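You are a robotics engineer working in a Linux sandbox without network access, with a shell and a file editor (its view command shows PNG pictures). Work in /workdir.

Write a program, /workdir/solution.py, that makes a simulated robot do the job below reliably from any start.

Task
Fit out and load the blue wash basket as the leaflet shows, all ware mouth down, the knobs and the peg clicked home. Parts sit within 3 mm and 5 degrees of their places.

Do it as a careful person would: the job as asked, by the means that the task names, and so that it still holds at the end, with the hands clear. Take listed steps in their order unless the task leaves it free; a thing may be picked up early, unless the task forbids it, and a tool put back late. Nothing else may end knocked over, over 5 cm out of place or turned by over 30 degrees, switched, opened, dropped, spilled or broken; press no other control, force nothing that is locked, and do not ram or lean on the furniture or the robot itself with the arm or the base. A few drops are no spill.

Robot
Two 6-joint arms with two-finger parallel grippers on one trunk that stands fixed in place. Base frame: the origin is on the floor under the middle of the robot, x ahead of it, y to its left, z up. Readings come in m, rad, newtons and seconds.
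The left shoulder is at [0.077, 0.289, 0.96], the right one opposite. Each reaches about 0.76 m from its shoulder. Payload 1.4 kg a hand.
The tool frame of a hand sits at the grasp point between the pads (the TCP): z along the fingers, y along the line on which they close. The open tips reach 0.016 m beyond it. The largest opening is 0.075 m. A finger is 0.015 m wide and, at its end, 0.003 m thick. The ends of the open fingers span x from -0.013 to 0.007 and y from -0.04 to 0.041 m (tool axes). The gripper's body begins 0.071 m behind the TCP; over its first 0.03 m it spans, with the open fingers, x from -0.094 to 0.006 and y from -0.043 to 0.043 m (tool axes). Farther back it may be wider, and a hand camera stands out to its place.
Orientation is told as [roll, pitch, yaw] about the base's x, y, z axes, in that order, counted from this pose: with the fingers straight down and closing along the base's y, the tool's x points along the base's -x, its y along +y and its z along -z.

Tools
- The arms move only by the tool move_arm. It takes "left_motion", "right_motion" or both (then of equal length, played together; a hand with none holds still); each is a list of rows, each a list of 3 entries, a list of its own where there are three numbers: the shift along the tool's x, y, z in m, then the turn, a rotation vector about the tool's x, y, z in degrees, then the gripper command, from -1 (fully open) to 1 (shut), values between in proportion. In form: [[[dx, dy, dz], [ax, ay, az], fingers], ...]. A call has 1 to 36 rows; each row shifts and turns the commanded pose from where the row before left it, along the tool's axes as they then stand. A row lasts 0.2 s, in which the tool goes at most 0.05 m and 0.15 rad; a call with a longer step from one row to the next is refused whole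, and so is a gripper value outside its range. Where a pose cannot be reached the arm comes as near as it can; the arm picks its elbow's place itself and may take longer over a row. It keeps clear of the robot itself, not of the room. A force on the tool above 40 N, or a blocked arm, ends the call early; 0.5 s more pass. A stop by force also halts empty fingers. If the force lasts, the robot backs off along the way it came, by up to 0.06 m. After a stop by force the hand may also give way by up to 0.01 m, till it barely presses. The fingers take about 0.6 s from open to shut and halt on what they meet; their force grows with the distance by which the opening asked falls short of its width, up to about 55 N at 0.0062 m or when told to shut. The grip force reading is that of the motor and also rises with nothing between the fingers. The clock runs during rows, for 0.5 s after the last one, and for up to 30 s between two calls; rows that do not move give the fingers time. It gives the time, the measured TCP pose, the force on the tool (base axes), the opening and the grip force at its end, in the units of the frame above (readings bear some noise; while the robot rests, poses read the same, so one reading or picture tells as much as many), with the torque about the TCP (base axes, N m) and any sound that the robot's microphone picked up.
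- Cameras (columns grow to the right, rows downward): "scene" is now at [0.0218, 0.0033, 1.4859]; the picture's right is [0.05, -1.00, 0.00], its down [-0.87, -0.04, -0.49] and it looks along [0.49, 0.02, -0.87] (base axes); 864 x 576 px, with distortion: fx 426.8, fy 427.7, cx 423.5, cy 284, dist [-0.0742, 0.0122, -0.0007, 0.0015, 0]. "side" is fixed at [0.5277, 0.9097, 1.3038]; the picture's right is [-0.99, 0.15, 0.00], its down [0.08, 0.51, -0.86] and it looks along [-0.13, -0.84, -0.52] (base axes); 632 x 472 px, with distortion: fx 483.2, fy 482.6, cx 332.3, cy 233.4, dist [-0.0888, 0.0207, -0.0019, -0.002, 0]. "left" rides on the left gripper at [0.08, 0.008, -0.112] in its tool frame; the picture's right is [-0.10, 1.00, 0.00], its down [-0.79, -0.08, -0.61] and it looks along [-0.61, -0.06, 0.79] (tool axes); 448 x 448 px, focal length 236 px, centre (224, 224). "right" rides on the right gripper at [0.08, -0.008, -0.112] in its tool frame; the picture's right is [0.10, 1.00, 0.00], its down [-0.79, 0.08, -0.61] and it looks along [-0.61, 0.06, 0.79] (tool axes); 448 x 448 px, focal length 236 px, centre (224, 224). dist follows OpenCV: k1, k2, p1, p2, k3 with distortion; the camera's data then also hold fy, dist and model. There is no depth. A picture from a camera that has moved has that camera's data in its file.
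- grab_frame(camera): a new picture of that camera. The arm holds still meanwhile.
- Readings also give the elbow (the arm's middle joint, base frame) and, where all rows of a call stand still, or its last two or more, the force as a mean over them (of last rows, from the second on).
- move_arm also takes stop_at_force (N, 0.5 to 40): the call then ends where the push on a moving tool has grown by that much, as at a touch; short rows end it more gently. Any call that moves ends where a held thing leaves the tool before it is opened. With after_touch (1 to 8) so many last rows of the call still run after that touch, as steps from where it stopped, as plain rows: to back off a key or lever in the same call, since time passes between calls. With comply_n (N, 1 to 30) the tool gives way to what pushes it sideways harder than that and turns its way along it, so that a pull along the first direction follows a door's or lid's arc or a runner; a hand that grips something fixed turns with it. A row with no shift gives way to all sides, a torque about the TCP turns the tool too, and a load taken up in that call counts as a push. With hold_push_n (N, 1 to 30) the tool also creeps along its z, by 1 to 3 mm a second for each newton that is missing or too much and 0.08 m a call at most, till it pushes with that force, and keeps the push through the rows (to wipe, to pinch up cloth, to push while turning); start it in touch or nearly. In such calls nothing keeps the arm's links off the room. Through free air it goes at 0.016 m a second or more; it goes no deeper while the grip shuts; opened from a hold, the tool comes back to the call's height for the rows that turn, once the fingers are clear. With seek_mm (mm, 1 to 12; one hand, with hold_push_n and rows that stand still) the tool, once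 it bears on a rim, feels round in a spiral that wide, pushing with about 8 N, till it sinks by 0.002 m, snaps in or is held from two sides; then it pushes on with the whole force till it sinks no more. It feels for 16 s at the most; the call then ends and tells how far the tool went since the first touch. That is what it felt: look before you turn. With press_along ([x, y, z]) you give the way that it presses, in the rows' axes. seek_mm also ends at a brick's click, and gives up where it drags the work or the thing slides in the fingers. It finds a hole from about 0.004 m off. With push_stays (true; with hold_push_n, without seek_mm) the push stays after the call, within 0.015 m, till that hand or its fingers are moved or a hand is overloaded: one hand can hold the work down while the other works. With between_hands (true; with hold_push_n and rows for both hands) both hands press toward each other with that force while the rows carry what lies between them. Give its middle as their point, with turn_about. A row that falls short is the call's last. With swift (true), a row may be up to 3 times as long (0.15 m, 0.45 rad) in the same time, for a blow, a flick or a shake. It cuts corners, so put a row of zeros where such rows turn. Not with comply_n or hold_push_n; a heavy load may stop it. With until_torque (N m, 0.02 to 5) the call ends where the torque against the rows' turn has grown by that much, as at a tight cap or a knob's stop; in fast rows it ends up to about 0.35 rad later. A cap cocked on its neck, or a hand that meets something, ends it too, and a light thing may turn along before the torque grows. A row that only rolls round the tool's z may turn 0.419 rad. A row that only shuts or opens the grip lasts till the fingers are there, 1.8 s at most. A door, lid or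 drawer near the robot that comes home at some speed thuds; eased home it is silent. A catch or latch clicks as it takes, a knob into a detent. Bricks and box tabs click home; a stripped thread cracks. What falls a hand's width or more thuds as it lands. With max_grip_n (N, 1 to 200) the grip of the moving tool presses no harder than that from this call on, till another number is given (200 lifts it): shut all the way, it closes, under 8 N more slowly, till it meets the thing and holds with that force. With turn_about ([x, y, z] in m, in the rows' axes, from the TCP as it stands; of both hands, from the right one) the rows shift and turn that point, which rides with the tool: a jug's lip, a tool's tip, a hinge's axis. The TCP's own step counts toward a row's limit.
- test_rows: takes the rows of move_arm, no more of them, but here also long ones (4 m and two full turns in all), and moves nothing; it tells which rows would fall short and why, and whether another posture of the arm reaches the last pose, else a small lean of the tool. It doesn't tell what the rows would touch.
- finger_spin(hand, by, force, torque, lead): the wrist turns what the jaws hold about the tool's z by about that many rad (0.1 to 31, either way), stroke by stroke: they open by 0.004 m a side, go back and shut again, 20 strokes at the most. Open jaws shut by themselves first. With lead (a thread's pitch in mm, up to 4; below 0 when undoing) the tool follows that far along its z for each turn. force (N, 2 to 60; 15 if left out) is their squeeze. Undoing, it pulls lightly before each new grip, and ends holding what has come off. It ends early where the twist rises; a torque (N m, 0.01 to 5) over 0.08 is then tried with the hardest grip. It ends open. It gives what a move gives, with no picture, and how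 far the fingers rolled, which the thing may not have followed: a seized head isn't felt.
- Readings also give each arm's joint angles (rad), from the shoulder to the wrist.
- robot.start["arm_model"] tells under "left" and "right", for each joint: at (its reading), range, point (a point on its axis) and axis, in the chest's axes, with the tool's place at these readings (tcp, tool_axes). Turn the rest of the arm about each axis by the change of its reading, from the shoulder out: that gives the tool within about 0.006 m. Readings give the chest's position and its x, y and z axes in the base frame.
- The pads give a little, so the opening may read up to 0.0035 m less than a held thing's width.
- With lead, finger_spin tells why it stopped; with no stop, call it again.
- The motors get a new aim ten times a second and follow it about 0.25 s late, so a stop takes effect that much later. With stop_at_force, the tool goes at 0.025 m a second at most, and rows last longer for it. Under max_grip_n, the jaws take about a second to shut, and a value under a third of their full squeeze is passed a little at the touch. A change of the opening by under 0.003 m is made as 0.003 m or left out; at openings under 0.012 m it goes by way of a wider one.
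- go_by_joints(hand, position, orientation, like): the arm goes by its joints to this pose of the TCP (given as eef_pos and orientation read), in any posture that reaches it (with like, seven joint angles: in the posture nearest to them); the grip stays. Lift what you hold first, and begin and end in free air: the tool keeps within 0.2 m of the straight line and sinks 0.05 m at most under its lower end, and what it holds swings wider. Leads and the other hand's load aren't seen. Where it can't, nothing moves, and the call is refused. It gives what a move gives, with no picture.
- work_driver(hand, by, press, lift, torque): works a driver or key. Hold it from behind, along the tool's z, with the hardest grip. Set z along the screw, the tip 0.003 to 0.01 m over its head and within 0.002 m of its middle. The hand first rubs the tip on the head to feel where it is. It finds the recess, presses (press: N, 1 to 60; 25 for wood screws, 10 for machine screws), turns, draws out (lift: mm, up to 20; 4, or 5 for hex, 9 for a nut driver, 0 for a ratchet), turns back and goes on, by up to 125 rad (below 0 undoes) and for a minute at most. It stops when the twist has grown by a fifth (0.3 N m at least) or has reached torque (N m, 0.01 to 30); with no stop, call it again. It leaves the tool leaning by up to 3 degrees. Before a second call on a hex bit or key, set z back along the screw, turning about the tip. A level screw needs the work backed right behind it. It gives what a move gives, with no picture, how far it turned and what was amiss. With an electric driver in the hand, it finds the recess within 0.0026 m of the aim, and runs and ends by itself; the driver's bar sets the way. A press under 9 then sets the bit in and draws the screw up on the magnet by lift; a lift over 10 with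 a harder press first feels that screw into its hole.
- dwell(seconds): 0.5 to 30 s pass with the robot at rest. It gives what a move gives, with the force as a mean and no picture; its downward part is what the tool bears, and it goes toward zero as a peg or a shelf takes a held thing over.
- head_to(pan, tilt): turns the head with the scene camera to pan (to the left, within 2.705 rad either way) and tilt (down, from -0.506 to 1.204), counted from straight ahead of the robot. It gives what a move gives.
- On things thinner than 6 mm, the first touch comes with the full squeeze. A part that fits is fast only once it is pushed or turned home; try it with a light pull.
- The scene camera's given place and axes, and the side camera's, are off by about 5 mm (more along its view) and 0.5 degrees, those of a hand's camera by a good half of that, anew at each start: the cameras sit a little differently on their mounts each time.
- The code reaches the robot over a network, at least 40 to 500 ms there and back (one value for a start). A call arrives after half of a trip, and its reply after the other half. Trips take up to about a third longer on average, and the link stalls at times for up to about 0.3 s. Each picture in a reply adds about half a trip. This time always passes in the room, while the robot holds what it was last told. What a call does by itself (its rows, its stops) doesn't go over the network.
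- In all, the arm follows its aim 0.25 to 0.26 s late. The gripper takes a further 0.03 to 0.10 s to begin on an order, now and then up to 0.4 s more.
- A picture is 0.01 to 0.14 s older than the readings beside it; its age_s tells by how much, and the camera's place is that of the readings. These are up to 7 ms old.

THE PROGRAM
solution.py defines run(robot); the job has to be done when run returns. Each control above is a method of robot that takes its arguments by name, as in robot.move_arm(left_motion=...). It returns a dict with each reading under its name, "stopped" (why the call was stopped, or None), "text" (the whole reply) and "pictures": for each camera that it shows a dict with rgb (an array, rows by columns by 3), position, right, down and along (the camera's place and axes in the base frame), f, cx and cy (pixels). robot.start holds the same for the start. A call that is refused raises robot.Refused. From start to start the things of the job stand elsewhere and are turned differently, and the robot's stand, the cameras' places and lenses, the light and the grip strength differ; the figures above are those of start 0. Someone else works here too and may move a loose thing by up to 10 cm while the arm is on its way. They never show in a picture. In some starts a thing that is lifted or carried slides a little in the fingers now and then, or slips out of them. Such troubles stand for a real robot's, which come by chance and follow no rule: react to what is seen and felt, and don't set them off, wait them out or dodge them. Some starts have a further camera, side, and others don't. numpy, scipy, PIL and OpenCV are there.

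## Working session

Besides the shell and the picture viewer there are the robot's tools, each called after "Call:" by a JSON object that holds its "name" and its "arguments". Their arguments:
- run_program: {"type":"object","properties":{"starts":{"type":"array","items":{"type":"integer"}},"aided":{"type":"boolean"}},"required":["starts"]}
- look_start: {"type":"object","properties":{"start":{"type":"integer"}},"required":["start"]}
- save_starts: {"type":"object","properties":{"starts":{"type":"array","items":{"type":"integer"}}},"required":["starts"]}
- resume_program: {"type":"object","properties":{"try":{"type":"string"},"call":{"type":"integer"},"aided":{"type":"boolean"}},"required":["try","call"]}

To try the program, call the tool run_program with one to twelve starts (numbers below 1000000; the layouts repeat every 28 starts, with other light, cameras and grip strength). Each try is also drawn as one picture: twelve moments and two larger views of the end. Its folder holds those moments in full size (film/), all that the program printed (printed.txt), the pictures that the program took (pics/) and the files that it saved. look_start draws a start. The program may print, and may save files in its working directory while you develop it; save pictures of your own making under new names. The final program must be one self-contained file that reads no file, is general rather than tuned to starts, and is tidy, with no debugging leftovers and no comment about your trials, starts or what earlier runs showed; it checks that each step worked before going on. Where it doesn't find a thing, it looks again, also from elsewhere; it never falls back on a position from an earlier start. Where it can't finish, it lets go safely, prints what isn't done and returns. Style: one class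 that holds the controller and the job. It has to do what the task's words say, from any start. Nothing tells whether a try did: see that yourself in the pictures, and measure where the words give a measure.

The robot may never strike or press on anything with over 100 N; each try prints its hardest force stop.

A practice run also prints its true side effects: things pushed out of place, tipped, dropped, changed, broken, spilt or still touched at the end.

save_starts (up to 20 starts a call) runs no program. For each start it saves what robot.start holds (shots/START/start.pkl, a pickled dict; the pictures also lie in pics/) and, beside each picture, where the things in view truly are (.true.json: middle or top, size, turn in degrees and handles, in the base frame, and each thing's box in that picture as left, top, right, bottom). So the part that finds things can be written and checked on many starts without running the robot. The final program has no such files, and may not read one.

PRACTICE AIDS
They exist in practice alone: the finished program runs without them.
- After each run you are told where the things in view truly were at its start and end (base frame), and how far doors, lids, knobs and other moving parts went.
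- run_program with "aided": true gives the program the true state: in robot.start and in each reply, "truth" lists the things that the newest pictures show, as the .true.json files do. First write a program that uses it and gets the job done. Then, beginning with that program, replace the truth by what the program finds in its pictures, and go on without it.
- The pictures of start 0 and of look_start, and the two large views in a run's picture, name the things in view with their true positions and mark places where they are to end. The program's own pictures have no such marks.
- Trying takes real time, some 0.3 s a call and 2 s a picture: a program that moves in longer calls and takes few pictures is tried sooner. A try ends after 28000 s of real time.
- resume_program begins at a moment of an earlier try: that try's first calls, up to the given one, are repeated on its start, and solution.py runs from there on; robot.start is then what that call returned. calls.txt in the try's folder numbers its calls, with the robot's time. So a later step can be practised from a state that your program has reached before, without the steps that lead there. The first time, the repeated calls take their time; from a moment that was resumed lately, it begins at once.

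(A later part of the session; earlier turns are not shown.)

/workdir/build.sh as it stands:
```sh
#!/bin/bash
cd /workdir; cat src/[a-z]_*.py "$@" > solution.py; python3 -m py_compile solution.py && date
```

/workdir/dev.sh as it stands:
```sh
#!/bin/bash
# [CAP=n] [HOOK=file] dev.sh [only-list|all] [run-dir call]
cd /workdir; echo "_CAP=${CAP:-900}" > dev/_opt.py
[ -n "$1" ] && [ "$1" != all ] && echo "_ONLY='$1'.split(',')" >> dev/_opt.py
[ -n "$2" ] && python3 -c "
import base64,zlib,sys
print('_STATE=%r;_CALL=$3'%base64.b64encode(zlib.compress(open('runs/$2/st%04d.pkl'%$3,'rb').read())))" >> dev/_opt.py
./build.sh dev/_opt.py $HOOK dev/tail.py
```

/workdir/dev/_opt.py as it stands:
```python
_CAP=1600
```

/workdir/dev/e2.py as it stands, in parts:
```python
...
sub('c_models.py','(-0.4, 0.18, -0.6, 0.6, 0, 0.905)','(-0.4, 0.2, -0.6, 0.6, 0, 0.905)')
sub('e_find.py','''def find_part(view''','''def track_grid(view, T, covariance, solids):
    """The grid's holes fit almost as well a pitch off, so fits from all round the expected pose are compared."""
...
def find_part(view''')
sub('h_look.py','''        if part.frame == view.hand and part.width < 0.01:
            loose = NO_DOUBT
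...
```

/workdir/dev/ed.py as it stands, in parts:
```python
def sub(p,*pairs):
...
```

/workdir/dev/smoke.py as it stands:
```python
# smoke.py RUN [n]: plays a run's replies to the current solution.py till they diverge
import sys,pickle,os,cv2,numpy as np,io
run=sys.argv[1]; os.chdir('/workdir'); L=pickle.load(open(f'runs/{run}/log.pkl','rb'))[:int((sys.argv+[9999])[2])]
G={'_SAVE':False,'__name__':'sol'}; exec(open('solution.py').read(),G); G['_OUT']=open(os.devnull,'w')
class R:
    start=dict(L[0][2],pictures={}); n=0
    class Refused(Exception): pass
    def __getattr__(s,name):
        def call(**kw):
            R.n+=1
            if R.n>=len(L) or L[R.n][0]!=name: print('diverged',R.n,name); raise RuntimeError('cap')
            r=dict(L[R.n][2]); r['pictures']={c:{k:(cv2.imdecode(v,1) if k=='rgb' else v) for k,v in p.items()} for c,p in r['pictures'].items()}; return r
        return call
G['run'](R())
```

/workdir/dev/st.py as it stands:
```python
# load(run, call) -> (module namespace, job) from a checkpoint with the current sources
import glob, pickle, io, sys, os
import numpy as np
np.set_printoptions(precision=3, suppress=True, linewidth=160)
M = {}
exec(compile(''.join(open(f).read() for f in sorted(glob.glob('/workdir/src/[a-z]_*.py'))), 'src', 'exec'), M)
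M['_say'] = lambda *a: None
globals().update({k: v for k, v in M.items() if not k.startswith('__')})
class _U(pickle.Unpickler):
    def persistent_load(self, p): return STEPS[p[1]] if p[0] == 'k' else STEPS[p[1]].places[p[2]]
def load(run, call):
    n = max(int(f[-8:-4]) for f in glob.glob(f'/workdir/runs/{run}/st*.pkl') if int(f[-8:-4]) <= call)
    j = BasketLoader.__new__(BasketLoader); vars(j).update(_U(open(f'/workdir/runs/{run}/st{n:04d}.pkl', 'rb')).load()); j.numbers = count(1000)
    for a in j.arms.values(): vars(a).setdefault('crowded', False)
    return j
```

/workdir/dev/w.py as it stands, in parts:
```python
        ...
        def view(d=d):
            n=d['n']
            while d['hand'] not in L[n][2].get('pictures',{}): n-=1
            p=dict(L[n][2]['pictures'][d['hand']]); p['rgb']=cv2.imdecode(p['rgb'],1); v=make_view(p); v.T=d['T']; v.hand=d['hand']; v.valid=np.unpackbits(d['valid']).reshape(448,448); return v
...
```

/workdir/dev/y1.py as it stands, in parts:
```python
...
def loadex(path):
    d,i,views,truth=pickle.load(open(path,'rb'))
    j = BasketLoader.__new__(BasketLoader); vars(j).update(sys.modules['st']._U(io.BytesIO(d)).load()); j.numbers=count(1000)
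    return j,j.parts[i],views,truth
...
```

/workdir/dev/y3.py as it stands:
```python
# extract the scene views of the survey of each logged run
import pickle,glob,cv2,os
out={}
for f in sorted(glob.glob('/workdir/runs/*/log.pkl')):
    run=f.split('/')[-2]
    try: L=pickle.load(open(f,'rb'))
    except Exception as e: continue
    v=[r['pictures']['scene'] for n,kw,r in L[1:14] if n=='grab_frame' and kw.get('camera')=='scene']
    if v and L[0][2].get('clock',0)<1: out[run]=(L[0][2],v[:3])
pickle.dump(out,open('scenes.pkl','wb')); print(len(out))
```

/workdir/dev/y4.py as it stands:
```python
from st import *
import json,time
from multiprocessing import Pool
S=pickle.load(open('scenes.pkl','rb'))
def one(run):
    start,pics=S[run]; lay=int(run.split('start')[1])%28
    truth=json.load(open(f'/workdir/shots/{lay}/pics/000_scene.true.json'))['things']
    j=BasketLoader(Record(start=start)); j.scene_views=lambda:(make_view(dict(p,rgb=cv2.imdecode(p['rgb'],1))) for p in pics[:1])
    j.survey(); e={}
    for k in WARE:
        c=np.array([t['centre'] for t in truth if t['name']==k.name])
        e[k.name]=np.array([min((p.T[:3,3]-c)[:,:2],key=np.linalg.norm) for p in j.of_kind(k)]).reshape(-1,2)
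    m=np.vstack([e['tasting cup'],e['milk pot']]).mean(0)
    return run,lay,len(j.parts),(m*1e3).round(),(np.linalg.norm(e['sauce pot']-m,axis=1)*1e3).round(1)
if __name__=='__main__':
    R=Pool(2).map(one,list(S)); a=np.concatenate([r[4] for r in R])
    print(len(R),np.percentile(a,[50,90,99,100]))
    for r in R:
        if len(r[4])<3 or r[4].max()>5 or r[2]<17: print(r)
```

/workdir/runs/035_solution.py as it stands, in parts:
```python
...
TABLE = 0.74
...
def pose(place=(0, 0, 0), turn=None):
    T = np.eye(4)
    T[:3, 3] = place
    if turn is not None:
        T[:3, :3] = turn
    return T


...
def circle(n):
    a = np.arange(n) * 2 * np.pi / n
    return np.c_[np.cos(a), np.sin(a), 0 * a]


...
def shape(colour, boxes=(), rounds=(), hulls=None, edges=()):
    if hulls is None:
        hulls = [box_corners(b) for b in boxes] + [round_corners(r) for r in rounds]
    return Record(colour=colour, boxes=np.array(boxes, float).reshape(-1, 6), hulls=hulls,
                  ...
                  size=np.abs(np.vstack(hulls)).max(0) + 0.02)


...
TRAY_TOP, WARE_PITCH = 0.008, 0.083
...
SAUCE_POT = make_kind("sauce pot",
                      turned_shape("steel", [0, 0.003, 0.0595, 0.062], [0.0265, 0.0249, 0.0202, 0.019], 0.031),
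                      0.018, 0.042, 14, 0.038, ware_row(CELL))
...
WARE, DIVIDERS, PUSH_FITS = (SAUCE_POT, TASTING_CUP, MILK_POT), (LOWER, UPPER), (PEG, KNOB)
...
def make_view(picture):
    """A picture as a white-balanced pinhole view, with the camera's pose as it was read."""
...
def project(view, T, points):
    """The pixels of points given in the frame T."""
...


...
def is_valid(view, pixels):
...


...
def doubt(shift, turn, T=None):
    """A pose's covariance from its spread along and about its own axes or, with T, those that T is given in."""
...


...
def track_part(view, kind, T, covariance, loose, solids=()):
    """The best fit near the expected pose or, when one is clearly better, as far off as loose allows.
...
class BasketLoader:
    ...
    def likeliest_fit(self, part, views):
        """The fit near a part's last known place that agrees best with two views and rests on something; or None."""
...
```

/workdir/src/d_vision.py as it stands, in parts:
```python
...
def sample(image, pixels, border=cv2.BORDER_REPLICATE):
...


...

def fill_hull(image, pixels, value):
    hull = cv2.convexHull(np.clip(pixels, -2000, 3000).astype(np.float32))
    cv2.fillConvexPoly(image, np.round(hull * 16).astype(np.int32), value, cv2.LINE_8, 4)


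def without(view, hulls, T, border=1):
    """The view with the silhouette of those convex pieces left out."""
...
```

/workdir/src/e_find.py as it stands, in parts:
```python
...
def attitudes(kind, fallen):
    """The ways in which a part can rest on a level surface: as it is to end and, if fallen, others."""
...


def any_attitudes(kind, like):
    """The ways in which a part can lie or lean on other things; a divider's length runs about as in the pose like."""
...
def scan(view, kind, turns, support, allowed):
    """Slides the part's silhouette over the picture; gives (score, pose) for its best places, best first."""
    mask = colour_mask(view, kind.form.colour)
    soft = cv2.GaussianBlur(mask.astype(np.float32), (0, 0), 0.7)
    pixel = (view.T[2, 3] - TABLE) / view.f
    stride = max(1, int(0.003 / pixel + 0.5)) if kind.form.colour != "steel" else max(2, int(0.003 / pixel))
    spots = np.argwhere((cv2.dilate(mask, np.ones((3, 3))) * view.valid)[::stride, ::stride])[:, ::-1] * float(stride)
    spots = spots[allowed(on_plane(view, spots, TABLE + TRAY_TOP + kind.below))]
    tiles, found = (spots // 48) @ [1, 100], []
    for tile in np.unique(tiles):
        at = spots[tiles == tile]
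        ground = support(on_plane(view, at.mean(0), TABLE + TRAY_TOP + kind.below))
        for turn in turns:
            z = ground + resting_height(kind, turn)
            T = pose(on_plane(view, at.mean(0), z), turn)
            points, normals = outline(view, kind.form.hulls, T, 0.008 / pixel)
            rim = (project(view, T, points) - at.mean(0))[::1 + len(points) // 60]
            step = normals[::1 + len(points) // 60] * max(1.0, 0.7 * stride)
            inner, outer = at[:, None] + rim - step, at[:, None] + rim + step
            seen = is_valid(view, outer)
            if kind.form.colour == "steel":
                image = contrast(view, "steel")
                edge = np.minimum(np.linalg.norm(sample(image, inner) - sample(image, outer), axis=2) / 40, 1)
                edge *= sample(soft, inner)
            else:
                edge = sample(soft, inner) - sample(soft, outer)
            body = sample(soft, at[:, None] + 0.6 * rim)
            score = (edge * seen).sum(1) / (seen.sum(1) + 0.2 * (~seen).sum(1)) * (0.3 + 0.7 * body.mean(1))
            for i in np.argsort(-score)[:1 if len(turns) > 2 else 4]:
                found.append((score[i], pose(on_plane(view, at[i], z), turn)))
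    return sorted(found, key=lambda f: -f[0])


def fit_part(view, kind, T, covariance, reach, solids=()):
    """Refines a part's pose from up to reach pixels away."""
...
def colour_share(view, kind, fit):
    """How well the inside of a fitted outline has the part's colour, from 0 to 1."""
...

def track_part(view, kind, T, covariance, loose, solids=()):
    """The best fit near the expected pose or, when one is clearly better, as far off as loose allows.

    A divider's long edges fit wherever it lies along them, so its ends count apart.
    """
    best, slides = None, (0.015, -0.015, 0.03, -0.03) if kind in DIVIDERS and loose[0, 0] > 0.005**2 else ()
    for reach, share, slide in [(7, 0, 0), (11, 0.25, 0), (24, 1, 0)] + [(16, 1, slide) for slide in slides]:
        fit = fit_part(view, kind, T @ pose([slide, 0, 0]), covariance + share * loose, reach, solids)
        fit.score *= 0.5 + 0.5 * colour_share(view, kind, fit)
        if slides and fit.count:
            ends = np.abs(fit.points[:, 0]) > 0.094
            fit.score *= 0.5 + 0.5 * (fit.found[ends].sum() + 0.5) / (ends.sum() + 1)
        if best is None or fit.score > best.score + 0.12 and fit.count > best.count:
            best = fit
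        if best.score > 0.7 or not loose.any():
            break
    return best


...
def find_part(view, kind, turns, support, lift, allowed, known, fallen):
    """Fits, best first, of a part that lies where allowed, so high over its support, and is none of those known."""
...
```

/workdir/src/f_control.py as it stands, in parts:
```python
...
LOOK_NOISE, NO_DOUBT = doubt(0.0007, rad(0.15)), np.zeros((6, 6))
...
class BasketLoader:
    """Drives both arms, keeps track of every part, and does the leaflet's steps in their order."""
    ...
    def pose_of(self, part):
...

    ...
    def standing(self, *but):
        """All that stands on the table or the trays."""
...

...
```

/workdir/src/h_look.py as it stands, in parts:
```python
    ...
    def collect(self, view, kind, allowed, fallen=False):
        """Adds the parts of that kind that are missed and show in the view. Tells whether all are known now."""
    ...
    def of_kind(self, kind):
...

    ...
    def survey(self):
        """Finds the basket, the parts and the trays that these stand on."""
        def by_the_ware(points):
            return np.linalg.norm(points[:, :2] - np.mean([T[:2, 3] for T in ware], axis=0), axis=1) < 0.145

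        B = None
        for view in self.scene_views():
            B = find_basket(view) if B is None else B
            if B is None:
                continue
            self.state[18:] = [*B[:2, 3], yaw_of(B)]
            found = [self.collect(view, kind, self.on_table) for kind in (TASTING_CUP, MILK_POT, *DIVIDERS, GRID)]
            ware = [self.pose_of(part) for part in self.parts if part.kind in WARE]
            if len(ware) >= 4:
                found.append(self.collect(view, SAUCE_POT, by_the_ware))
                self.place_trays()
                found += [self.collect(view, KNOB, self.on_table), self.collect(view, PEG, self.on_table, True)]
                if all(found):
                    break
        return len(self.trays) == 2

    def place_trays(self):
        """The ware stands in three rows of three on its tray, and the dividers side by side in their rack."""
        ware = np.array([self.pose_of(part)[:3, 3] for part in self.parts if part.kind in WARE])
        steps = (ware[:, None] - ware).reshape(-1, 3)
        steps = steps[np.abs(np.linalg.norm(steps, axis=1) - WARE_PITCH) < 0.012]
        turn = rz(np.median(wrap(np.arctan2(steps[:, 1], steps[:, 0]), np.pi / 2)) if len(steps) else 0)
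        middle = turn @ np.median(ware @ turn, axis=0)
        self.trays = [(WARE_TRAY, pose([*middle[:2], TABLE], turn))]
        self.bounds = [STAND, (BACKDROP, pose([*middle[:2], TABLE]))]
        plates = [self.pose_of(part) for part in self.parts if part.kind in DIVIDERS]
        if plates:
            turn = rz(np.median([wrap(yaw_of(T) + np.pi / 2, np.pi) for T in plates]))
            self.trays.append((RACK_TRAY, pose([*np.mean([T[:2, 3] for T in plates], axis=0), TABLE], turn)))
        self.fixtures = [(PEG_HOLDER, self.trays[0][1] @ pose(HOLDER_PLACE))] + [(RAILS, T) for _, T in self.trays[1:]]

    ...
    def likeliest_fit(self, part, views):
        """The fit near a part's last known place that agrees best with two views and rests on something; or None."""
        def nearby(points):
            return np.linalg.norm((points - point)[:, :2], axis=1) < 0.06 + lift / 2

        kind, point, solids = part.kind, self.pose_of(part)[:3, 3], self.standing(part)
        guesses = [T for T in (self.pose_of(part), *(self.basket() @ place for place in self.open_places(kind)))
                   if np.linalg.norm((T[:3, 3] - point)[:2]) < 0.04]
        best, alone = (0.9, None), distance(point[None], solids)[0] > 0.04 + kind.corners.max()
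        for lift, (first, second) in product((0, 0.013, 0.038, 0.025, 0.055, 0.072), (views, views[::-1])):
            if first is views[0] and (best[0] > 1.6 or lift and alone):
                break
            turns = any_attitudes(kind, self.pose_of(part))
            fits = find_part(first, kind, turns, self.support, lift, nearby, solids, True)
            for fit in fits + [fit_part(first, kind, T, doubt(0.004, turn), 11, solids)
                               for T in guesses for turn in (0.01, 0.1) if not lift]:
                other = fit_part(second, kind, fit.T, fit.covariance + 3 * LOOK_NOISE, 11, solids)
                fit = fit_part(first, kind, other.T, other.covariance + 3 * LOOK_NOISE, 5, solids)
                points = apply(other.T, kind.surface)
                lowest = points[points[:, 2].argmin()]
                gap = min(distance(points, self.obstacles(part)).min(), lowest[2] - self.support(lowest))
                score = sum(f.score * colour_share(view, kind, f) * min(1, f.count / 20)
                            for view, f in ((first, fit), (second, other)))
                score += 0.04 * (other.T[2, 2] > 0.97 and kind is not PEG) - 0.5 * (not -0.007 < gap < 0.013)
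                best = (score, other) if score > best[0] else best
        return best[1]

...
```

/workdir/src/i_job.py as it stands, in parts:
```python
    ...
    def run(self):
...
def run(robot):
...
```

```bash
cd /workdir/dev; sed -i "s/^    v=\[r/    if len(L[0])!=3 or int(run[:3])<15: continue\n    v=[r/" y3.py; time python3 y3.py;  time OMP_NUM_THREADS=1 python3 y4.py
```

```text
88
88 [ 0.8    2.1   47.194 57.7  ]
('016_start104', 20, 17, array([-1.,  3.]), array([ 0.6,  0.4, 57.4]))
('016_start105', 21, 17, array([ 6., -5.]), array([ 0.9,  0.7, 27.8]))
('016_start88', 4, 16, array([-8., -5.]), array([0.5, 0.9, 0.8]))
('016_start91', 7, 16, array([-11.,   3.]), array([0.3, 1.2, 1.1]))
('016_start93', 9, 17, array([-7.,  2.]), array([ 0.6,  1.7, 41.2]))
('016_start99', 15, 17, array([-4., 10.]), array([ 0.7,  2.9, 31. ]))
('017_start91', 7, 16, array([-11.,   3.]), array([1.1, 1.4, 0.7]))
('018_start105', 21, 17, array([ 6., -5.]), array([ 0.7,  0.9, 27.7]))
('018_start84', 0, 17, array([-1., -0.]), array([ 0.4,  0.4, 39.8]))
('019_start84', 0, 17, array([-1., -0.]), array([ 0.4,  0.4, 34.3]))
('023_start105', 21, 17, array([ 6., -5.]), array([ 0.9,  0.5, 57.5]))
('023_start93', 9, 17, array([-8.,  2.]), array([ 0.7,  1.9, 40.9]))
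('027_start202', 6, 16, array([-4.,  2.]), array([0.5, 1.1, 1.2]))
('029_start253', 1, 17, array([ 0., -2.]), array([ 0.5,  0.8, 33.6]))
('029_start267', 15, 17, array([8., 6.]), array([ 0.5,  2.1, 30. ]))
('032_start300', 20, 17, array([ 2., -5.]), array([ 0.4,  0.5, 57.7]))
('032_start303', 23, 17, array([2., 4.]), array([ 0.5,  0.3, 39.9]))
('033_start306', 26, 17, array([-5., -7.]), array([ 0.9,  0.5, 35.8]))
('035_start308', 0, 17, array([8., 4.]), array([ 0.7,  0.2, 31.9]))
('035_start309', 1, 17, array([11.,  3.]), array([ 0.6,  2. , 28.9]))
real	0m33.570s
user	0m2.582s
sys	0m29.375s

real	5m32.770s
user	10m43.129s
sys	0m5.951s
```

```bash
cd /workdir/dev; cp -r ../src src_c11; cat > e4.py <<'E'
from ed import sub
sub('h_look.py','''        def by_the_ware(points):
            return np.linalg.norm(points[:, :2] - np.mean([T[:2, 3] for T in ware], axis=0), axis=1) < 0.145
''','''        def in_the_rows(points):
            return np.linalg.norm((points[:, None] - self.ware_rows()[1])[..., :2], axis=2).min(1) < 0.007
''','''            ware = [self.pose_of(part) for part in self.parts if part.kind in WARE]
            if len(ware) >= 4:
                found.append(self.collect(view, SAUCE_POT, by_the_ware))
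''','''            if sum(part.kind in WARE for part in self.parts) >= 4:
                found.append(self.collect(view, SAUCE_POT, in_the_rows))
''','''    def place_trays(self):
        """The ware stands in three rows of three on its tray, and the dividers side by side in their rack."""
''','''    def ware_rows(self):
        """The ware stands in three rows of three. Gives their turn, and the spots that go with the ware found."""
''','''        middle = turn @ np.median(ware @ turn, axis=0)
''','''        cells = np.round((ware - ware[0]) @ turn / WARE_PITCH)
        spans = [np.arange(min(c.min(), c.max() - 2), max(c.max(), c.min() + 2) + 1) for c in cells.T[:2]]
        first = np.median(ware - WARE_PITCH * cells @ turn.T, axis=0)
        return turn, first + WARE_PITCH * np.array([*product(*spans, [0])]) @ turn.T

    def place_trays(self):
        """The ware's rows lie about the middle of its tray, and the dividers side by side in their rack."""
        turn, spots = self.ware_rows()
        middle = spots.mean(0)
''')
E
cat ed.py; python3 e4.py; cat > y5.py <<'E'
from y4 import *
def two(run):
    start,pics=S[run]; lay=int(run.split('start')[1])%28
    truth=json.load(open(f'/workdir/shots/{lay}/pics/000_scene.true.json'))['things']
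    j=BasketLoader(Record(start=start)); j.scene_views=lambda:(make_view(dict(p,rgb=cv2.imdecode(p['rgb'],1))) for p in pics[:1])
    c=j.collect; j.collect=lambda v,k,*a: c(v,k,*a) if k in WARE else True
    j.survey(); e={}
    for k in WARE:
        c=np.array([t['centre'] for t in truth if t['name']==k.name])
        e[k.name]=np.array([min((p.T[:3,3]-c)[:,:2],key=np.linalg.norm) for p in j.of_kind(k)]).reshape(-1,2)
    m=np.vstack([e['tasting cup'],e['milk pot']]).mean(0)
    mid=np.mean([t['centre'][:2] for t in truth if t['name'] in e],0)
    return run,lay,len(j.parts),((j.trays[0][1][:2,3]-mid-m)*1e3).round(1),(np.linalg.norm(e['sauce pot']-m,axis=1)*1e3).round(1)
if __name__=='__main__':
    R=Pool(2).map(two,list(S)); a=np.concatenate([r[4] for r in R])
    print(len(R),np.percentile(a,[50,90,99,100]),np.abs([r[3] for r in R]).max(0))
    for r in R:
        if len(r[4])<3 or r[4].max()>4: print(r)
E
time OMP_NUM_THREADS=1 python3 y5.py
```

```text
def sub(p,*pairs):
    p='/workdir/src/'+p; s=open(p).read()
    for a,b in zip(pairs[::2],pairs[1::2]):
        if isinstance(a,tuple):
            i=s.index(a[0]); k=s.index(a[1],i) if a[1] else len(s); s=s[:i]+b+s[k:]
        else:
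            assert a in s,(p,a); s=s.replace(a,b)
    open(p,'w').write(s)
88 [0.7   1.77  2.474 3.8  ] [0.6 0.3]
real	1m25.413s
user	2m37.475s
sys	0m10.467s
```

```bash
cd /workdir/dev; cat > y6.py <<'E'
from y1 import *
import collections
out=[]; c=collections.Counter()
for f in sorted(glob.glob('/workdir/runs/*/ex*.pkl')):
    try: j,p,views,truth=loadex(f)
    except Exception as e: c['bad']+=1; continue
    c[p.kind.name]+=1
    if p.kind is SAUCE_POT: out.append(f); 
print(c); print([f[14:] for f in out])
E
OMP_NUM_THREADS=1 python3 y6.py; cat inj.py
```

```text
Counter({'peg': 74, 'knob': 45, 'sauce pot': 36, 'lower divider': 30, 'grid': 18, 'upper divider': 12, 'tasting cup': 5, 'milk pot': 2})
['028_start234/ex0395.pkl', '035_start307/ex0373.pkl', '035_start308/ex0362.pkl', '035_start309/ex0307.pkl', '035_start309/ex0406.pkl', '035_start309/ex0427.pkl', '035_start309/ex0433.pkl', '035_start309/ex0441.pkl', '035_start309/ex0457.pkl', '035_start309/ex0473.pkl', '035_start309/ex0487.pkl', '035_start309/ex0493.pkl', '035_start309/ex0499.pkl', '035_start309/ex0505.pkl', '035_start309/ex0513.pkl', '035_start309/ex0528.pkl', '035_start309/ex0542.pkl', '035_start309/ex0556.pkl', '035_start309/ex0929.pkl', '035_start309/ex0945.pkl', '035_start309/ex0953.pkl', '035_start309/ex0977.pkl', '035_start309/ex0983.pkl', '035_start309/ex0989.pkl', '035_start309/ex1003.pkl', '035_start309/ex1025.pkl', '035_start309/ex1031.pkl', '035_start309/ex1040.pkl', '035_start309/ex1055.pkl', '035_start309/ex1061.pkl', '035_start309/ex1069.pkl', '035_start309/ex1077.pkl', '035_start309/ex1091.pkl', '035_start309/ex1097.pkl', '035_start309/ex1109.pkl', '035_start310/ex0428.pkl']
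_INJECT={'sa':(4,8,.25),'ta':(4,8,.25),'mi':(4,8,.25),'n':2}
```

```bash
cd /workdir/dev; cat > y7.py <<'E'
from y1 import *
out=[]
for f in sorted(glob.glob('/workdir/runs/*/ex*.pkl')):
    j,p,views,truth=loadex(f)
    if '035_start309' in f and int(f[-8:-4])>406: continue
    for q in j.of_kind(SAUCE_POT):
        T=j.pose_of(q); solids=j.standing(q)
        if not all(is_valid(v,project(v,T,q.kind.corners)).mean()>.8 and np.linalg.norm(v.T[:3,3]-T[:3,3])<.3 for v in views): continue
        if q is p: 
            fit=j.likeliest_fit(p,views); T=fit.T if fit else pose([.622,-.399,.779])
        fits=[track_part(v,SAUCE_POT,T,doubt(.002,.01),doubt([.012,.012,0],0),solids) for v in views]
        if min(x.score for x in fits)>.4 and np.linalg.norm(fits[0].T-fits[1].T)<.05 and min(x.count for x in fits)>25:
            out.append((f,j.parts.index(q),[x.T for x in fits])); print(f[14:],q is p,q.frame,['%.2f'%x.score for x in fits])
pickle.dump(out,open('steel.pkl','wb'))
E
OMP_NUM_THREADS=1 python3 y7.py
```

```text
026_start170/ex0052.pkl False table ['0.95', '0.92']
026_start171/ex0052.pkl False table ['0.93', '0.95']
026_start174/ex0048.pkl False table ['0.96', '0.85']
028_start234/ex0395.pkl True table ['0.89', '0.79']
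029_start256/ex0279.pkl False table ['0.84', '0.79']
031_start285/ex0262.pkl False table ['0.90', '0.87']
031_start293/ex0287.pkl False table ['0.81', '0.90']
032_start300/ex0118.pkl False table ['0.96', '0.85']
032_start300/ex0328.pkl False table ['0.94', '0.82']
035_start307/ex0373.pkl True table ['0.76', '0.81']
035_start308/ex0362.pkl True table ['0.64', '0.92']
035_start309/ex0307.pkl False table ['0.67', '0.92']
035_start309/ex0307.pkl True table ['0.90', '0.86']
035_start309/ex0406.pkl True table ['0.48', '0.68']
035_start310/ex0428.pkl True table ['0.83', '0.83']
```

```bash
cd /workdir/dev; cat > e5.py <<'E'
from ed import sub
sub('d_vision.py','''def fill_hull(''','''def sharp_edges(view, reach):
    """For each of eight directions, how clearly an edge that is no soft reflection crosses it within reach pixels."""
    if ("sharp", reach) not in view.cache:
        fine, coarse = (np.abs(np.dstack(np.gradient(cv2.GaussianBlur(view.rgb.mean(2), (0, 0), blur))[::-1])
                               @ circle(16)[:8, :2].T) for blur in (0.8, 2.5))
        edges = np.clip((fine - coarse - A0) / A1, 0, 1) * (fine > A2 * fine.max(2, keepdims=True))
        view.cache["sharp", reach] = cv2.dilate(edges.astype(np.float32), np.ones((3, 3)), iterations=reach)
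    return view.cache["sharp", reach]


def fill_hull(''')
sub('e_find.py',('''            if kind.form.colour == "steel":
                image''','''            score = (edge'''),'''            edge, body = sample(soft, inner) - sample(soft, outer), sample(soft, at[:, None] + 0.6 * rim)
            if kind is SAUCE_POT:
                ways = np.round(np.arctan2(step[:, 1], step[:, 0]) * 8 / np.pi).astype(int) % 8
                x, y = np.clip(np.round(at[:, None] + rim).astype(int), 0, np.array(soft.shape[::-1]) - 1).T
                edge = sharp_edges(view, stride // 2)[y.T, x.T, ways] * sample(soft, inner)
                body *= 1 - A3 * sample(busy, at[:, None] + 0.6 * rim)
''','''    tiles, found = (spots''','''    busy = sharp_edges(view, 1).max(2)
    tiles, found = (spots''')
E
python3 e5.py; cat > y8.py <<'E'
from y1 import *
from multiprocessing import Pool
D=pickle.load(open('steel.pkl','rb'))
O={}; exec(compile(''.join(open(f).read() for f in sorted(glob.glob('/workdir/dev/src_c11/[a-z]_*.py'))), 'src', 'exec'), O)
def one(a):
    (f,i,Ts),par=a; j,p,views,truth=loadex(f); q=j.parts[i]; res=[]
    if par: M.update(zip(('A0','A1','A2','A3'),par))
    for v,T0 in zip(views,Ts):
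        for form,T in j.standing(q):
            if form.colour in ("grey", "dark", "steel"): v=without(v,form.hulls,T)
        point=T0[:3,3]+[.01,.015,0]; nearby=lambda pts: np.linalg.norm((pts-point)[:,:2],axis=1)<0.06
        g=(scan if par else O['scan'])(v,SAUCE_POT,any_attitudes(SAUCE_POT,T0),j.support,nearby); tried=[]; r=99
        for s,T in g:
            if all(np.linalg.norm(T[:3, 3] - o[:3, 3]) > 0.012 or T[:3, 2] @ o[:3, 2] < 0.85 for o in tried):
                tried.append(T)
                if np.linalg.norm((T-T0)[:3,3])<.007 and T[:3,2]@T0[:3,2]>.85: r=len(tried); break
                if len(tried)>40: break
        res.append('%d:%.0f'%(r,100*s))
    return ' '.join(res)
if __name__=='__main__':
    for par in eval(sys.argv[1]):
        t=time.time(); print(par,' | '.join(Pool(2).map(one,[(d,par) for d in D])),round(time.time()-t))
E
OMP_NUM_THREADS=1 python3 y8.py "[None,(.5,2,.9,1),(.5,2,.9,.5),(.3,1,.9,.7),(.5,2,.97,.7)]"
```

```text
None 1:93 99:55 | 1:73 5:84 | 99:60 9:67 | 1:75 2:77 | 13:59 4:68 | 99:61 5:82 | 9:72 1:89 | 1:80 3:64 | 1:65 1:72 | 99:58 99:55 | 99:51 1:78 | 99:57 1:82 | 1:90 1:87 | 99:51 19:56 | 1:85 1:87 29
(0.5, 2, 0.9, 1) 1:61 99:32 | 1:53 3:60 | 1:60 1:57 | 1:60 1:50 | 99:30 1:58 | 1:43 4:37 | 3:45 3:48 | 1:60 1:49 | 1:55 1:49 | 2:54 1:51 | 99:36 99:30 | 2:53 1:73 | 1:78 1:66 | 99:35 5:52 | 1:69 1:49 27
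(0.5, 2, 0.9, 0.5) 1:75 2:66 | 1:62 1:73 | 1:77 1:71 | 1:77 1:70 | 99:36 1:69 | 1:58 1:65 | 2:60 1:67 | 1:79 1:70 | 1:74 1:70 | 1:71 1:70 | 99:40 1:64 | 2:61 1:79 | 1:89 1:81 | 99:39 2:59 | 1:81 1:71 34
(0.3, 1, 0.9, 0.7) 1:61 1:59 | 2:51 1:62 | 1:61 1:63 | 1:65 1:56 | 1:55 1:59 | 2:48 2:48 | 4:45 1:52 | 1:60 1:54 | 1:55 1:51 | 1:55 1:52 | 99:45 2:51 | 1:54 1:69 | 1:75 1:65 | 99:42 2:60 | 1:65 1:55 35
(0.5, 2, 0.97, 0.7) 1:71 2:58 | 1:52 3:64 | 1:65 1:60 | 1:65 1:61 | 2:49 1:59 | 1:50 2:51 | 2:51 1:58 | 1:71 1:52 | 1:67 1:59 | 99:27 99:26 | 99:33 99:30 | 4:48 1:76 | 1:84 1:74 | 99:31 2:49 | 1:70 1:60 38
```

```bash
cd /workdir/dev; OMP_NUM_THREADS=1 python3 y8.py "[(.3,1,.9,.5),(.15,1,.9,.5),(.2,.7,.9,.5),(.2,1,.8,.5),(.2,1,.95,.4)]"
```

```text
(0.3, 1, 0.9, 0.5) 1:69 1:67 | 1:57 1:69 | 1:71 1:72 | 1:75 1:65 | 1:63 1:67 | 99:43 1:61 | 2:55 1:63 | 1:70 1:66 | 1:67 1:62 | 1:67 1:64 | 99:51 1:60 | 2:60 1:74 | 1:82 1:74 | 99:45 2:66 | 1:75 1:67 48
(0.15, 1, 0.9, 0.5) 1:68 1:65 | 3:56 1:67 | 1:69 1:70 | 1:72 1:64 | 1:62 1:66 | 99:45 1:61 | 3:54 1:62 | 1:69 1:65 | 1:66 1:62 | 1:66 1:63 | 99:53 1:59 | 99:40 1:71 | 1:79 1:72 | 99:48 2:64 | 1:73 1:66 58
(0.2, 0.7, 0.9, 0.5) 1:67 1:65 | 3:55 1:66 | 1:66 1:68 | 1:70 1:64 | 1:61 1:65 | 99:46 1:61 | 3:53 1:60 | 1:67 1:65 | 1:65 1:61 | 1:65 99:42 | 99:55 1:58 | 99:40 1:70 | 1:76 1:71 | 99:50 2:63 | 1:71 1:65 64
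(0.2, 1, 0.8, 0.5) 1:68 1:69 | 99:46 3:67 | 1:70 1:70 | 1:72 1:67 | 1:67 1:65 | 99:50 2:61 | 5:56 1:63 | 1:70 1:65 | 1:66 1:63 | 1:66 99:45 | 99:57 1:59 | 3:62 1:72 | 1:79 1:74 | 99:52 2:66 | 1:73 1:66 59
(0.2, 1, 0.95, 0.4) 1:73 1:70 | 2:57 2:69 | 1:70 1:71 | 1:74 1:69 | 1:65 1:70 | 1:61 1:65 | 3:57 1:66 | 1:75 1:67 | 1:73 1:68 | 1:68 1:67 | 99:50 1:61 | 99:36 1:75 | 1:84 1:76 | 99:44 2:64 | 1:73 1:71 73
```

```bash
cd /workdir/dev; cat > e6.py <<'E'
from ed import sub
sub('d_vision.py','(fine - coarse - A0) / A1, 0, 1) * (fine > A2 * fine','fine - coarse - 0.3, 0, 1) * (fine > 0.93 * fine')
sub('e_find.py',('''            edge, body = sample''','''            score = (edge'''),'''            if kind is SAUCE_POT:
                ways = np.round(np.arctan2(step[:, 1], step[:, 0]) * 8 / np.pi).astype(int) % 8
                x, y = np.clip(np.round(at[:, None] + rim).astype(int), 0, np.array(soft.shape[::-1]) - 1).T
                edge = sharp_edges(view, stride // 2)[y.T, x.T, ways] * sample(soft, inner)
            else:
                edge = sample(soft, inner) - sample(soft, outer)
            body = sample(plain, at[:, None] + 0.6 * rim)
''','''    busy = sharp_edges(view, 1).max(2)
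''','','''    pixel = (view.T[2, 3] - TABLE) / view.f
    stride = max(1, int(0.003 / pixel + 0.5)) if kind.form.colour != "steel" else max(2, int(0.003 / pixel))
''','''    plain = soft * (1 - 0.45 * sharp_edges(view, 1).max(2)) if kind is SAUCE_POT else soft
    pixel = (view.T[2, 3] - TABLE) / view.f
    stride = max(2, int(0.003 / pixel)) if kind is SAUCE_POT else max(1, int(0.003 / pixel + 0.5))
''')
E
python3 e6.py; cat > y9.py <<'E'
from y1 import *
from multiprocessing import Pool
D=pickle.load(open('steel.pkl','rb'))
def stats(v,fit):
    c=fit.pixels.mean(0); pts=np.vstack([c+s*(fit.pixels-c) for s in (.25,.5,.75)]); pts=pts[is_valid(v,pts)]
    g=[np.hypot(*np.gradient(cv2.GaussianBlur(v.rgb.mean(2),(0,0),b))) for b in (.8,2.5)]; d=cv2.dilate(g[0]-g[1],np.ones((5,5)))
    x=sample(d,pts); return '%.2f b%.2f %.2f %.2f %.2f'%(fit.score,sample(sharp_edges(v,1).max(2),pts).mean(),(x>2).mean(),(x>4).mean(),(x>7).mean())
def one(a):
    f,i,Ts=a; j,p,views,truth=loadex(f); q=p if i is None else j.parts[i]
    t=time.time(); fit=j.likeliest_fit(q,views)
    if fit is None: return f[14:]+' None'
    return f[14:]+' %s %s '%('' if Ts is None else ((fit.T-Ts[1])[:3,3]*1e3).round(),(fit.T[:3,2]*100).round())+' | '.join(stats(v,fit_part(v,q.kind,fit.T,3*LOOK_NOISE,5,j.standing(q))) for v in views)+' t%.0f'%(time.time()-t)
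if __name__=='__main__':
    F=[(f,None,None) for f in sorted(glob.glob('/workdir/runs/035_start309/ex*.pkl'))[2::3]]
    for r in Pool(2).imap(one,D+F): print(r,flush=True)
E
time OMP_NUM_THREADS=1 python3 y9.py
```

```text
026_start170/ex0052.pkl [ 0.  0. -1.] [  1.   1. 100.] 0.96 b0.71 0.58 0.32 0.18 | 0.93 b0.67 0.51 0.29 0.12 t18
026_start171/ex0052.pkl [-1. -1. -0.] [ -0.  -0. 100.] 0.93 b0.68 0.39 0.27 0.14 | 0.95 b0.40 0.26 0.22 0.17 t15
026_start174/ex0048.pkl [-0.  0.  0.] [  0.   1. 100.] 0.96 b0.71 0.41 0.33 0.30 | 0.86 b0.71 0.49 0.31 0.15 t13
028_start234/ex0395.pkl [-0. -0.  0.] [  0.   1. 100.] 0.90 b0.70 0.56 0.30 0.11 | 0.79 b0.83 0.70 0.48 0.10 t16
029_start256/ex0279.pkl [ 2.  0. -2.] [  1.   1. 100.] 0.83 b0.68 0.30 0.13 0.11 | 0.80 b0.73 0.35 0.14 0.11 t15
031_start285/ex0262.pkl [ 1.  1. -1.] [ -0.  -0. 100.] 0.90 b0.83 0.63 0.34 0.29 | 0.88 b0.90 0.51 0.17 0.15 t12
031_start293/ex0287.pkl [-1. -1. -1.] [  1.   2. 100.] 0.82 b0.85 0.42 0.32 0.28 | 0.91 b0.69 0.45 0.37 0.34 t12
032_start300/ex0118.pkl [-1. -1. -1.] [  0.   1. 100.] 0.96 b0.94 0.76 0.46 0.33 | 0.85 b0.90 0.53 0.35 0.30 t14
032_start300/ex0328.pkl [-2. -0. -1.] [  1.   1. 100.] 0.94 b0.87 0.57 0.25 0.17 | 0.83 b0.91 0.67 0.30 0.21 t15
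035_start307/ex0373.pkl [ 0. -1.  1.] [  2.   2. 100.] 0.75 b0.76 0.37 0.23 0.21 | 0.80 b0.85 0.45 0.20 0.13 t90
035_start308/ex0362.pkl [ 0. -0.  1.] [  0.  -0. 100.] 0.64 b0.70 0.41 0.13 0.05 | 0.92 b0.72 0.59 0.35 0.09 t13
035_start309/ex0307.pkl [-0. -1.  1.] [  0.   1. 100.] 0.66 b0.81 0.54 0.32 0.28 | 0.93 b0.55 0.30 0.21 0.16 t13
035_start309/ex0307.pkl [ 1. -1.  0.] [  2.   1. 100.] 0.90 b0.70 0.48 0.35 0.18 | 0.85 b0.70 0.48 0.30 0.13 t14
035_start309/ex0406.pkl [-1. -1.  0.] [ -0.   1. 100.] 0.48 b0.59 0.41 0.20 0.08 | 0.68 b0.42 0.11 0.11 0.11 t79
035_start310/ex0428.pkl [ 1. -0.  0.] [  1.   1. 100.] 0.83 b0.73 0.38 0.26 0.18 | 0.82 b0.76 0.46 0.21 0.05 t13
035_start309/ex0406.pkl  [ -0.   1. 100.] 0.48 b0.59 0.41 0.20 0.08 | 0.68 b0.42 0.11 0.11 0.11 t83
035_start309/ex0441.pkl  [-38.  75.  54.] 0.53 b0.81 0.62 0.59 0.57 | 0.56 b0.95 0.92 0.91 0.89 t67
035_start309/ex0487.pkl  [ 12. -99.  -4.] 0.55 b0.78 0.50 0.48 0.47 | 0.48 b0.96 0.93 0.92 0.91 t72
035_start309/ex0505.pkl  [ 18. -98. -12.] 0.49 b0.72 0.42 0.39 0.36 | 0.47 b0.94 0.91 0.89 0.87 t73
035_start309/ex0542.pkl  [-7. 96. 26.] 0.53 b0.79 0.50 0.48 0.47 | 0.51 b0.97 0.90 0.87 0.83 t78
035_start309/ex0929.pkl  [ 98. -20.  -8.] 0.42 b0.61 0.24 0.23 0.20 | 0.55 b0.85 0.71 0.68 0.64 t91
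035_start309/ex0977.pkl  [-99.   4.  16.] 0.45 b0.57 0.25 0.23 0.22 | 0.53 b0.88 0.74 0.63 0.56 t79
035_start309/ex1003.pkl None
035_start309/ex1040.pkl  [ 22. -96. -16.] 0.50 b0.72 0.40 0.38 0.32 | 0.46 b0.96 0.94 0.94 0.93 t90
Still running in the background as job /tmp/bash_jobs.1000/abf4f466e37a (pid 14022).
```

```bash
cd /workdir/dev; kill -- -$(cat /tmp/bash_jobs.1000/abf4f466e37a/pid) 2>/dev/null; cat > e7.py <<'E'
from ed import sub
sub('d_vision.py',('def sharp_edges(','def fill_hull('),'''def sharp_edges(view, reach):
    """In eight directions, how steep the sharp edges within reach pixels are; soft reflections do not count."""
    if ("sharp", reach) not in view.cache:
        fine, coarse = (np.abs(np.dstack(np.gradient(cv2.GaussianBlur(view.rgb.mean(2), (0, 0), blur))[::-1])
                               @ circle(16)[:8, :2].T) for blur in (0.8, 2.5))
        edges = (fine - coarse) * (fine > 0.93 * fine.max(2, keepdims=True))
        view.cache["sharp", reach] = cv2.dilate(edges.astype(np.float32), np.ones((3, 3)), iterations=reach)
    return view.cache["sharp", reach]


def pattern(view):
    """Where the picture shows strong, sharp detail, as on print or a grating."""
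    return (sharp_edges(view, 2).max(2) > 7).astype(np.float32)


''')
sub('e_find.py','soft * (1 - 0.45 * sharp_edges(view, 1).max(2))','soft * (1 - A3 * pattern(view))',
'edge = sharp_edges(view, stride // 2)[y.T, x.T, ways] * sample(soft, inner)','edge = np.clip((sharp_edges(view, stride // 2)[y.T, x.T, ways] - A0) / A1, 0, 1) * sample(soft, inner)',
'''def track_part(''','''def smoothness(view, kind, fit):
    """Steel has no colour of its own, but shows little detail inside its outline: how well that holds, from 0 to 1."""
    if kind is not SAUCE_POT or not fit.count:
        return 1.0
    inside = np.vstack([share * fit.pixels + (1 - share) * fit.pixels.mean(0) for share in (0.25, 0.5, 0.75)])
    return np.clip(1.6 - 1.7 * np.mean(sample(pattern(view), inside) * is_valid(view, inside)), 0, 1)


def track_part(''')
sub('h_look.py','''f.score * colour_share(view, kind, f) * min(1, f.count / 20)''','''f.score * colour_share(view, kind, f) * smoothness(view, kind, f) * min(1, f.count / 20)''')
E
python3 e7.py;  OMP_NUM_THREADS=1 python3 y8.py "[(.3,1,0,.5),(.3,1,0,.8),(.5,1.5,0,.6),(.5,1,0,.3)]"
```

```text
(0.3, 1, 0, 0.5) 1:86 1:83 | 1:67 2:74 | 1:85 1:86 | 1:92 1:89 | 1:78 1:89 | 1:72 2:77 | 3:68 1:75 | 1:94 1:88 | 1:92 1:85 | 1:90 1:85 | 99:59 1:73 | 99:44 1:83 | 1:94 1:93 | 99:49 2:74 | 1:93 1:93 50
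(0.3, 1, 0, 0.8) 1:83 1:82 | 1:66 3:67 | 1:79 1:84 | 1:89 1:86 | 1:75 1:89 | 1:69 4:69 | 2:66 2:68 | 1:92 1:84 | 1:89 1:81 | 1:87 1:82 | 99:57 1:69 | 99:43 1:82 | 1:92 1:90 | 99:48 2:71 | 1:91 1:90 51
(0.5, 1.5, 0, 0.6) 1:85 1:78 | 1:67 2:72 | 1:82 1:82 | 1:87 1:87 | 1:71 1:84 | 1:68 2:74 | 2:67 1:71 | 1:93 1:84 | 1:90 1:83 | 1:83 1:82 | 26:50 1:71 | 99:38 1:82 | 1:94 1:91 | 99:40 2:63 | 1:90 1:89 47
(0.5, 1, 0, 0.3) 1:87 1:83 | 1:68 2:79 | 1:89 1:87 | 1:92 1:90 | 1:79 1:88 | 1:73 1:82 | 2:71 1:80 | 1:95 1:89 | 1:94 1:87 | 1:89 1:87 | 99:52 1:75 | 99:42 1:84 | 1:96 1:95 | 99:45 2:72 | 1:93 1:94 49
```

```bash
cd /workdir/dev; cat > e8.py <<'E'
from ed import sub
sub('e_find.py','1 - A3 *','1 - 0.4 *','np.clip((sharp_edges(view, stride // 2)[y.T, x.T, ways] - A0) / A1, 0, 1)','np.clip(sharp_edges(view, stride // 2)[y.T, x.T, ways] - 0.5, 0, 1)')
E
python3 e8.py; time OMP_NUM_THREADS=1 python3 y5.py; cat > y10.py <<'E'
from y4 import *
def three(run):
    start,pics=S[run]; view=make_view(dict(pics[0],rgb=cv2.imdecode(pics[0]['rgb'],1)))
    j=BasketLoader(Record(start=start)); j.scene_views=lambda:iter([view]); j.survey(); out=[]
    for p in j.of_kind(SAUCE_POT):
        t=time.time(); j.parts.remove(p)
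        fits=find_part(view,SAUCE_POT,attitudes(SAUCE_POT,True),j.support,0,j.on_table,j.standing(),True)
        d=[np.linalg.norm((f.T-p.T)[:2,3]) for f in fits]; k=next((i for i,x in enumerate(d) if x<.015),None)
        false=[f for f,x in zip(fits,d) if x>.03]
        out.append('%s %s / false %s t%.0f'%(k,k is not None and '%.2f sm%.2f'%(fits[k].rank,smoothness(view,SAUCE_POT,fits[k])),false and '%.2f sm%.2f %s'%(false[0].rank,smoothness(view,SAUCE_POT,false[0]),(false[0].T[:2,3]*1e3).round()),time.time()-t)); j.parts.append(p)
    return run+' '+' | '.join(out)
if __name__=='__main__':
    for r in Pool(2).imap(three,list(S)[-8:]): print(r,flush=True)
E
time OMP_NUM_THREADS=1 python3 y10.py
```

```text
88 [0.75  2.    2.848 3.8  ] [0.6 0.4]
033_start301 0 0.79 sm0.62 / false 0.40 sm0.55 [761. 193.] t11 | 0 0.80 sm0.62 / false 0.40 sm0.55 [761. 193.] t11 | 0 0.63 sm0.75 / false 0.40 sm0.55 [761. 193.] t10
033_start304 0 0.73 sm0.24 / false 0.45 sm1.00 [ 297. -212.] t8 | 0 0.72 sm0.20 / false 0.45 sm1.00 [ 297. -212.] t8 | 0 0.67 sm0.34 / false 0.45 sm1.00 [ 297. -212.] t8
033_start305 0 0.80 sm0.48 / false 0.43 sm1.00 [710.   7.] t8 | 0 0.74 sm0.34 / false 0.43 sm1.00 [710.   7.] t8 | 0 0.53 sm0.56 / false 0.43 sm1.00 [710.   7.] t8
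033_start306 0 0.73 sm0.54 / false 0.46 sm1.00 [ 415. -270.] t9 | 0 0.73 sm0.36 / false 0.46 sm1.00 [ 415. -270.] t10 | 0 0.53 sm0.56 / false 0.46 sm1.00 [ 415. -270.] t10
035_start307 0 0.73 sm0.25 / false 0.35 sm1.00 [336. 444.] t7 | 0 0.72 sm0.10 / false 0.36 sm0.83 [ 543. -130.] t6 | 0 0.61 sm0.37 / false 0.46 sm0.59 [ 625. -212.] t6
035_start308 0 0.79 sm0.59 / false 0.52 sm0.12 [594. 252.] t8 | 0 0.74 sm0.51 / false 0.52 sm0.12 [594. 252.] t10 | 0 0.57 sm0.78 / false 0.52 sm0.12 [594. 252.] t9
035_start309 0 0.71 sm0.39 / false 0.36 sm1.00 [ 370. -209.] t7 | 0 0.68 sm0.49 / false 0.36 sm1.00 [ 370. -209.] t8 | 0 0.41 sm1.00 / false 0.36 sm1.00 [ 370. -209.] t9
035_start310 0 0.72 sm0.07 / false 0.44 sm0.08 [664. 378.] t8 | 0 0.76 sm0.26 / false 0.44 sm0.08 [664. 378.] t6 | 0 0.62 sm0.31 / false 0.44 sm0.08 [664. 378.] t7
real	5m28.324s
user	5m25.525s
sys	4m4.496s

real	2m53.750s
user	5m0.908s
sys	0m8.637s
```

```bash
cd /workdir/dev; sed -i 's/\[2::3\]/[2::6]/; s/for r in Pool(2).imap(one,D+F)/for r in Pool(2).imap(one,D[3:4]+D[5:8]+D[10:11]+F)/; s/sample(sharp_edges(v,1).max(2),pts).mean()/smoothness(v,SAUCE_POT,fit)/' y9.py; time OMP_NUM_THREADS=1 timeout 500 python3 y9.py; cd ..; for d in runs/0[23]*_start*; do n=$(grep -c "^[0-9|]* STEP" $d/dbg.txt 2>/dev/null); [ "${n:-0}" -ge 8 ] && echo -n "$(basename $d):L$(( ${d##*start} % 28 )) "; done; echo; awk 'length>120{print FILENAME": "FNR}' src/*.py
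```

```text
028_start234/ex0395.pkl [-0. -0.  0.] [  0.   1. 100.] 0.90 b1.00 0.56 0.30 0.11 | 0.79 b1.00 0.70 0.48 0.10 t15
031_start285/ex0262.pkl [ 1.  1. -1.] [ -0.  -0. 100.] 0.90 b1.00 0.63 0.34 0.29 | 0.88 b1.00 0.51 0.17 0.15 t13
031_start293/ex0287.pkl [-2. -2. -1.] [  1.   2. 100.] 0.83 b1.00 0.43 0.33 0.31 | 0.92 b1.00 0.45 0.37 0.34 t13
032_start300/ex0118.pkl [-1. -1. -1.] [  0.   1. 100.] 0.96 b1.00 0.76 0.46 0.33 | 0.85 b1.00 0.53 0.35 0.30 t13
035_start308/ex0362.pkl [ 0. -0.  1.] [  0.  -0. 100.] 0.64 b1.00 0.41 0.13 0.05 | 0.92 b1.00 0.59 0.35 0.09 t14
035_start309/ex0406.pkl  [ -0.   1. 100.] 0.48 b1.00 0.41 0.20 0.08 | 0.68 b1.00 0.11 0.11 0.11 t81
035_start309/ex0487.pkl None
035_start309/ex0542.pkl None
035_start309/ex0977.pkl None
035_start309/ex1040.pkl None
035_start309/ex1097.pkl None
025_start140:L0 025_start143:L3 025_start146:L6 025_start150:L10 028_start230:L6 028_start231:L7 028_start233:L9 028_start234:L10 035_start307:L27 035_start308:L0 035_start309:L1 035_start310:L2 
real	4m11.373s
user	7m59.463s
sys	0m2.505s
```

```bash
cd /workdir; CAP=1500 ./dev.sh all; cp solution.py runs/036_solution.py; export OMP_NUM_THREADS=1; timeout 300 python3 dev/smoke.py 028_start230 40 2>&1 | tail -3; grep -c INJECT= solution.py
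```

```text
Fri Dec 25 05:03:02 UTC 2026
diverged 40 grab_frame
cpu 18 calls 40
0
```

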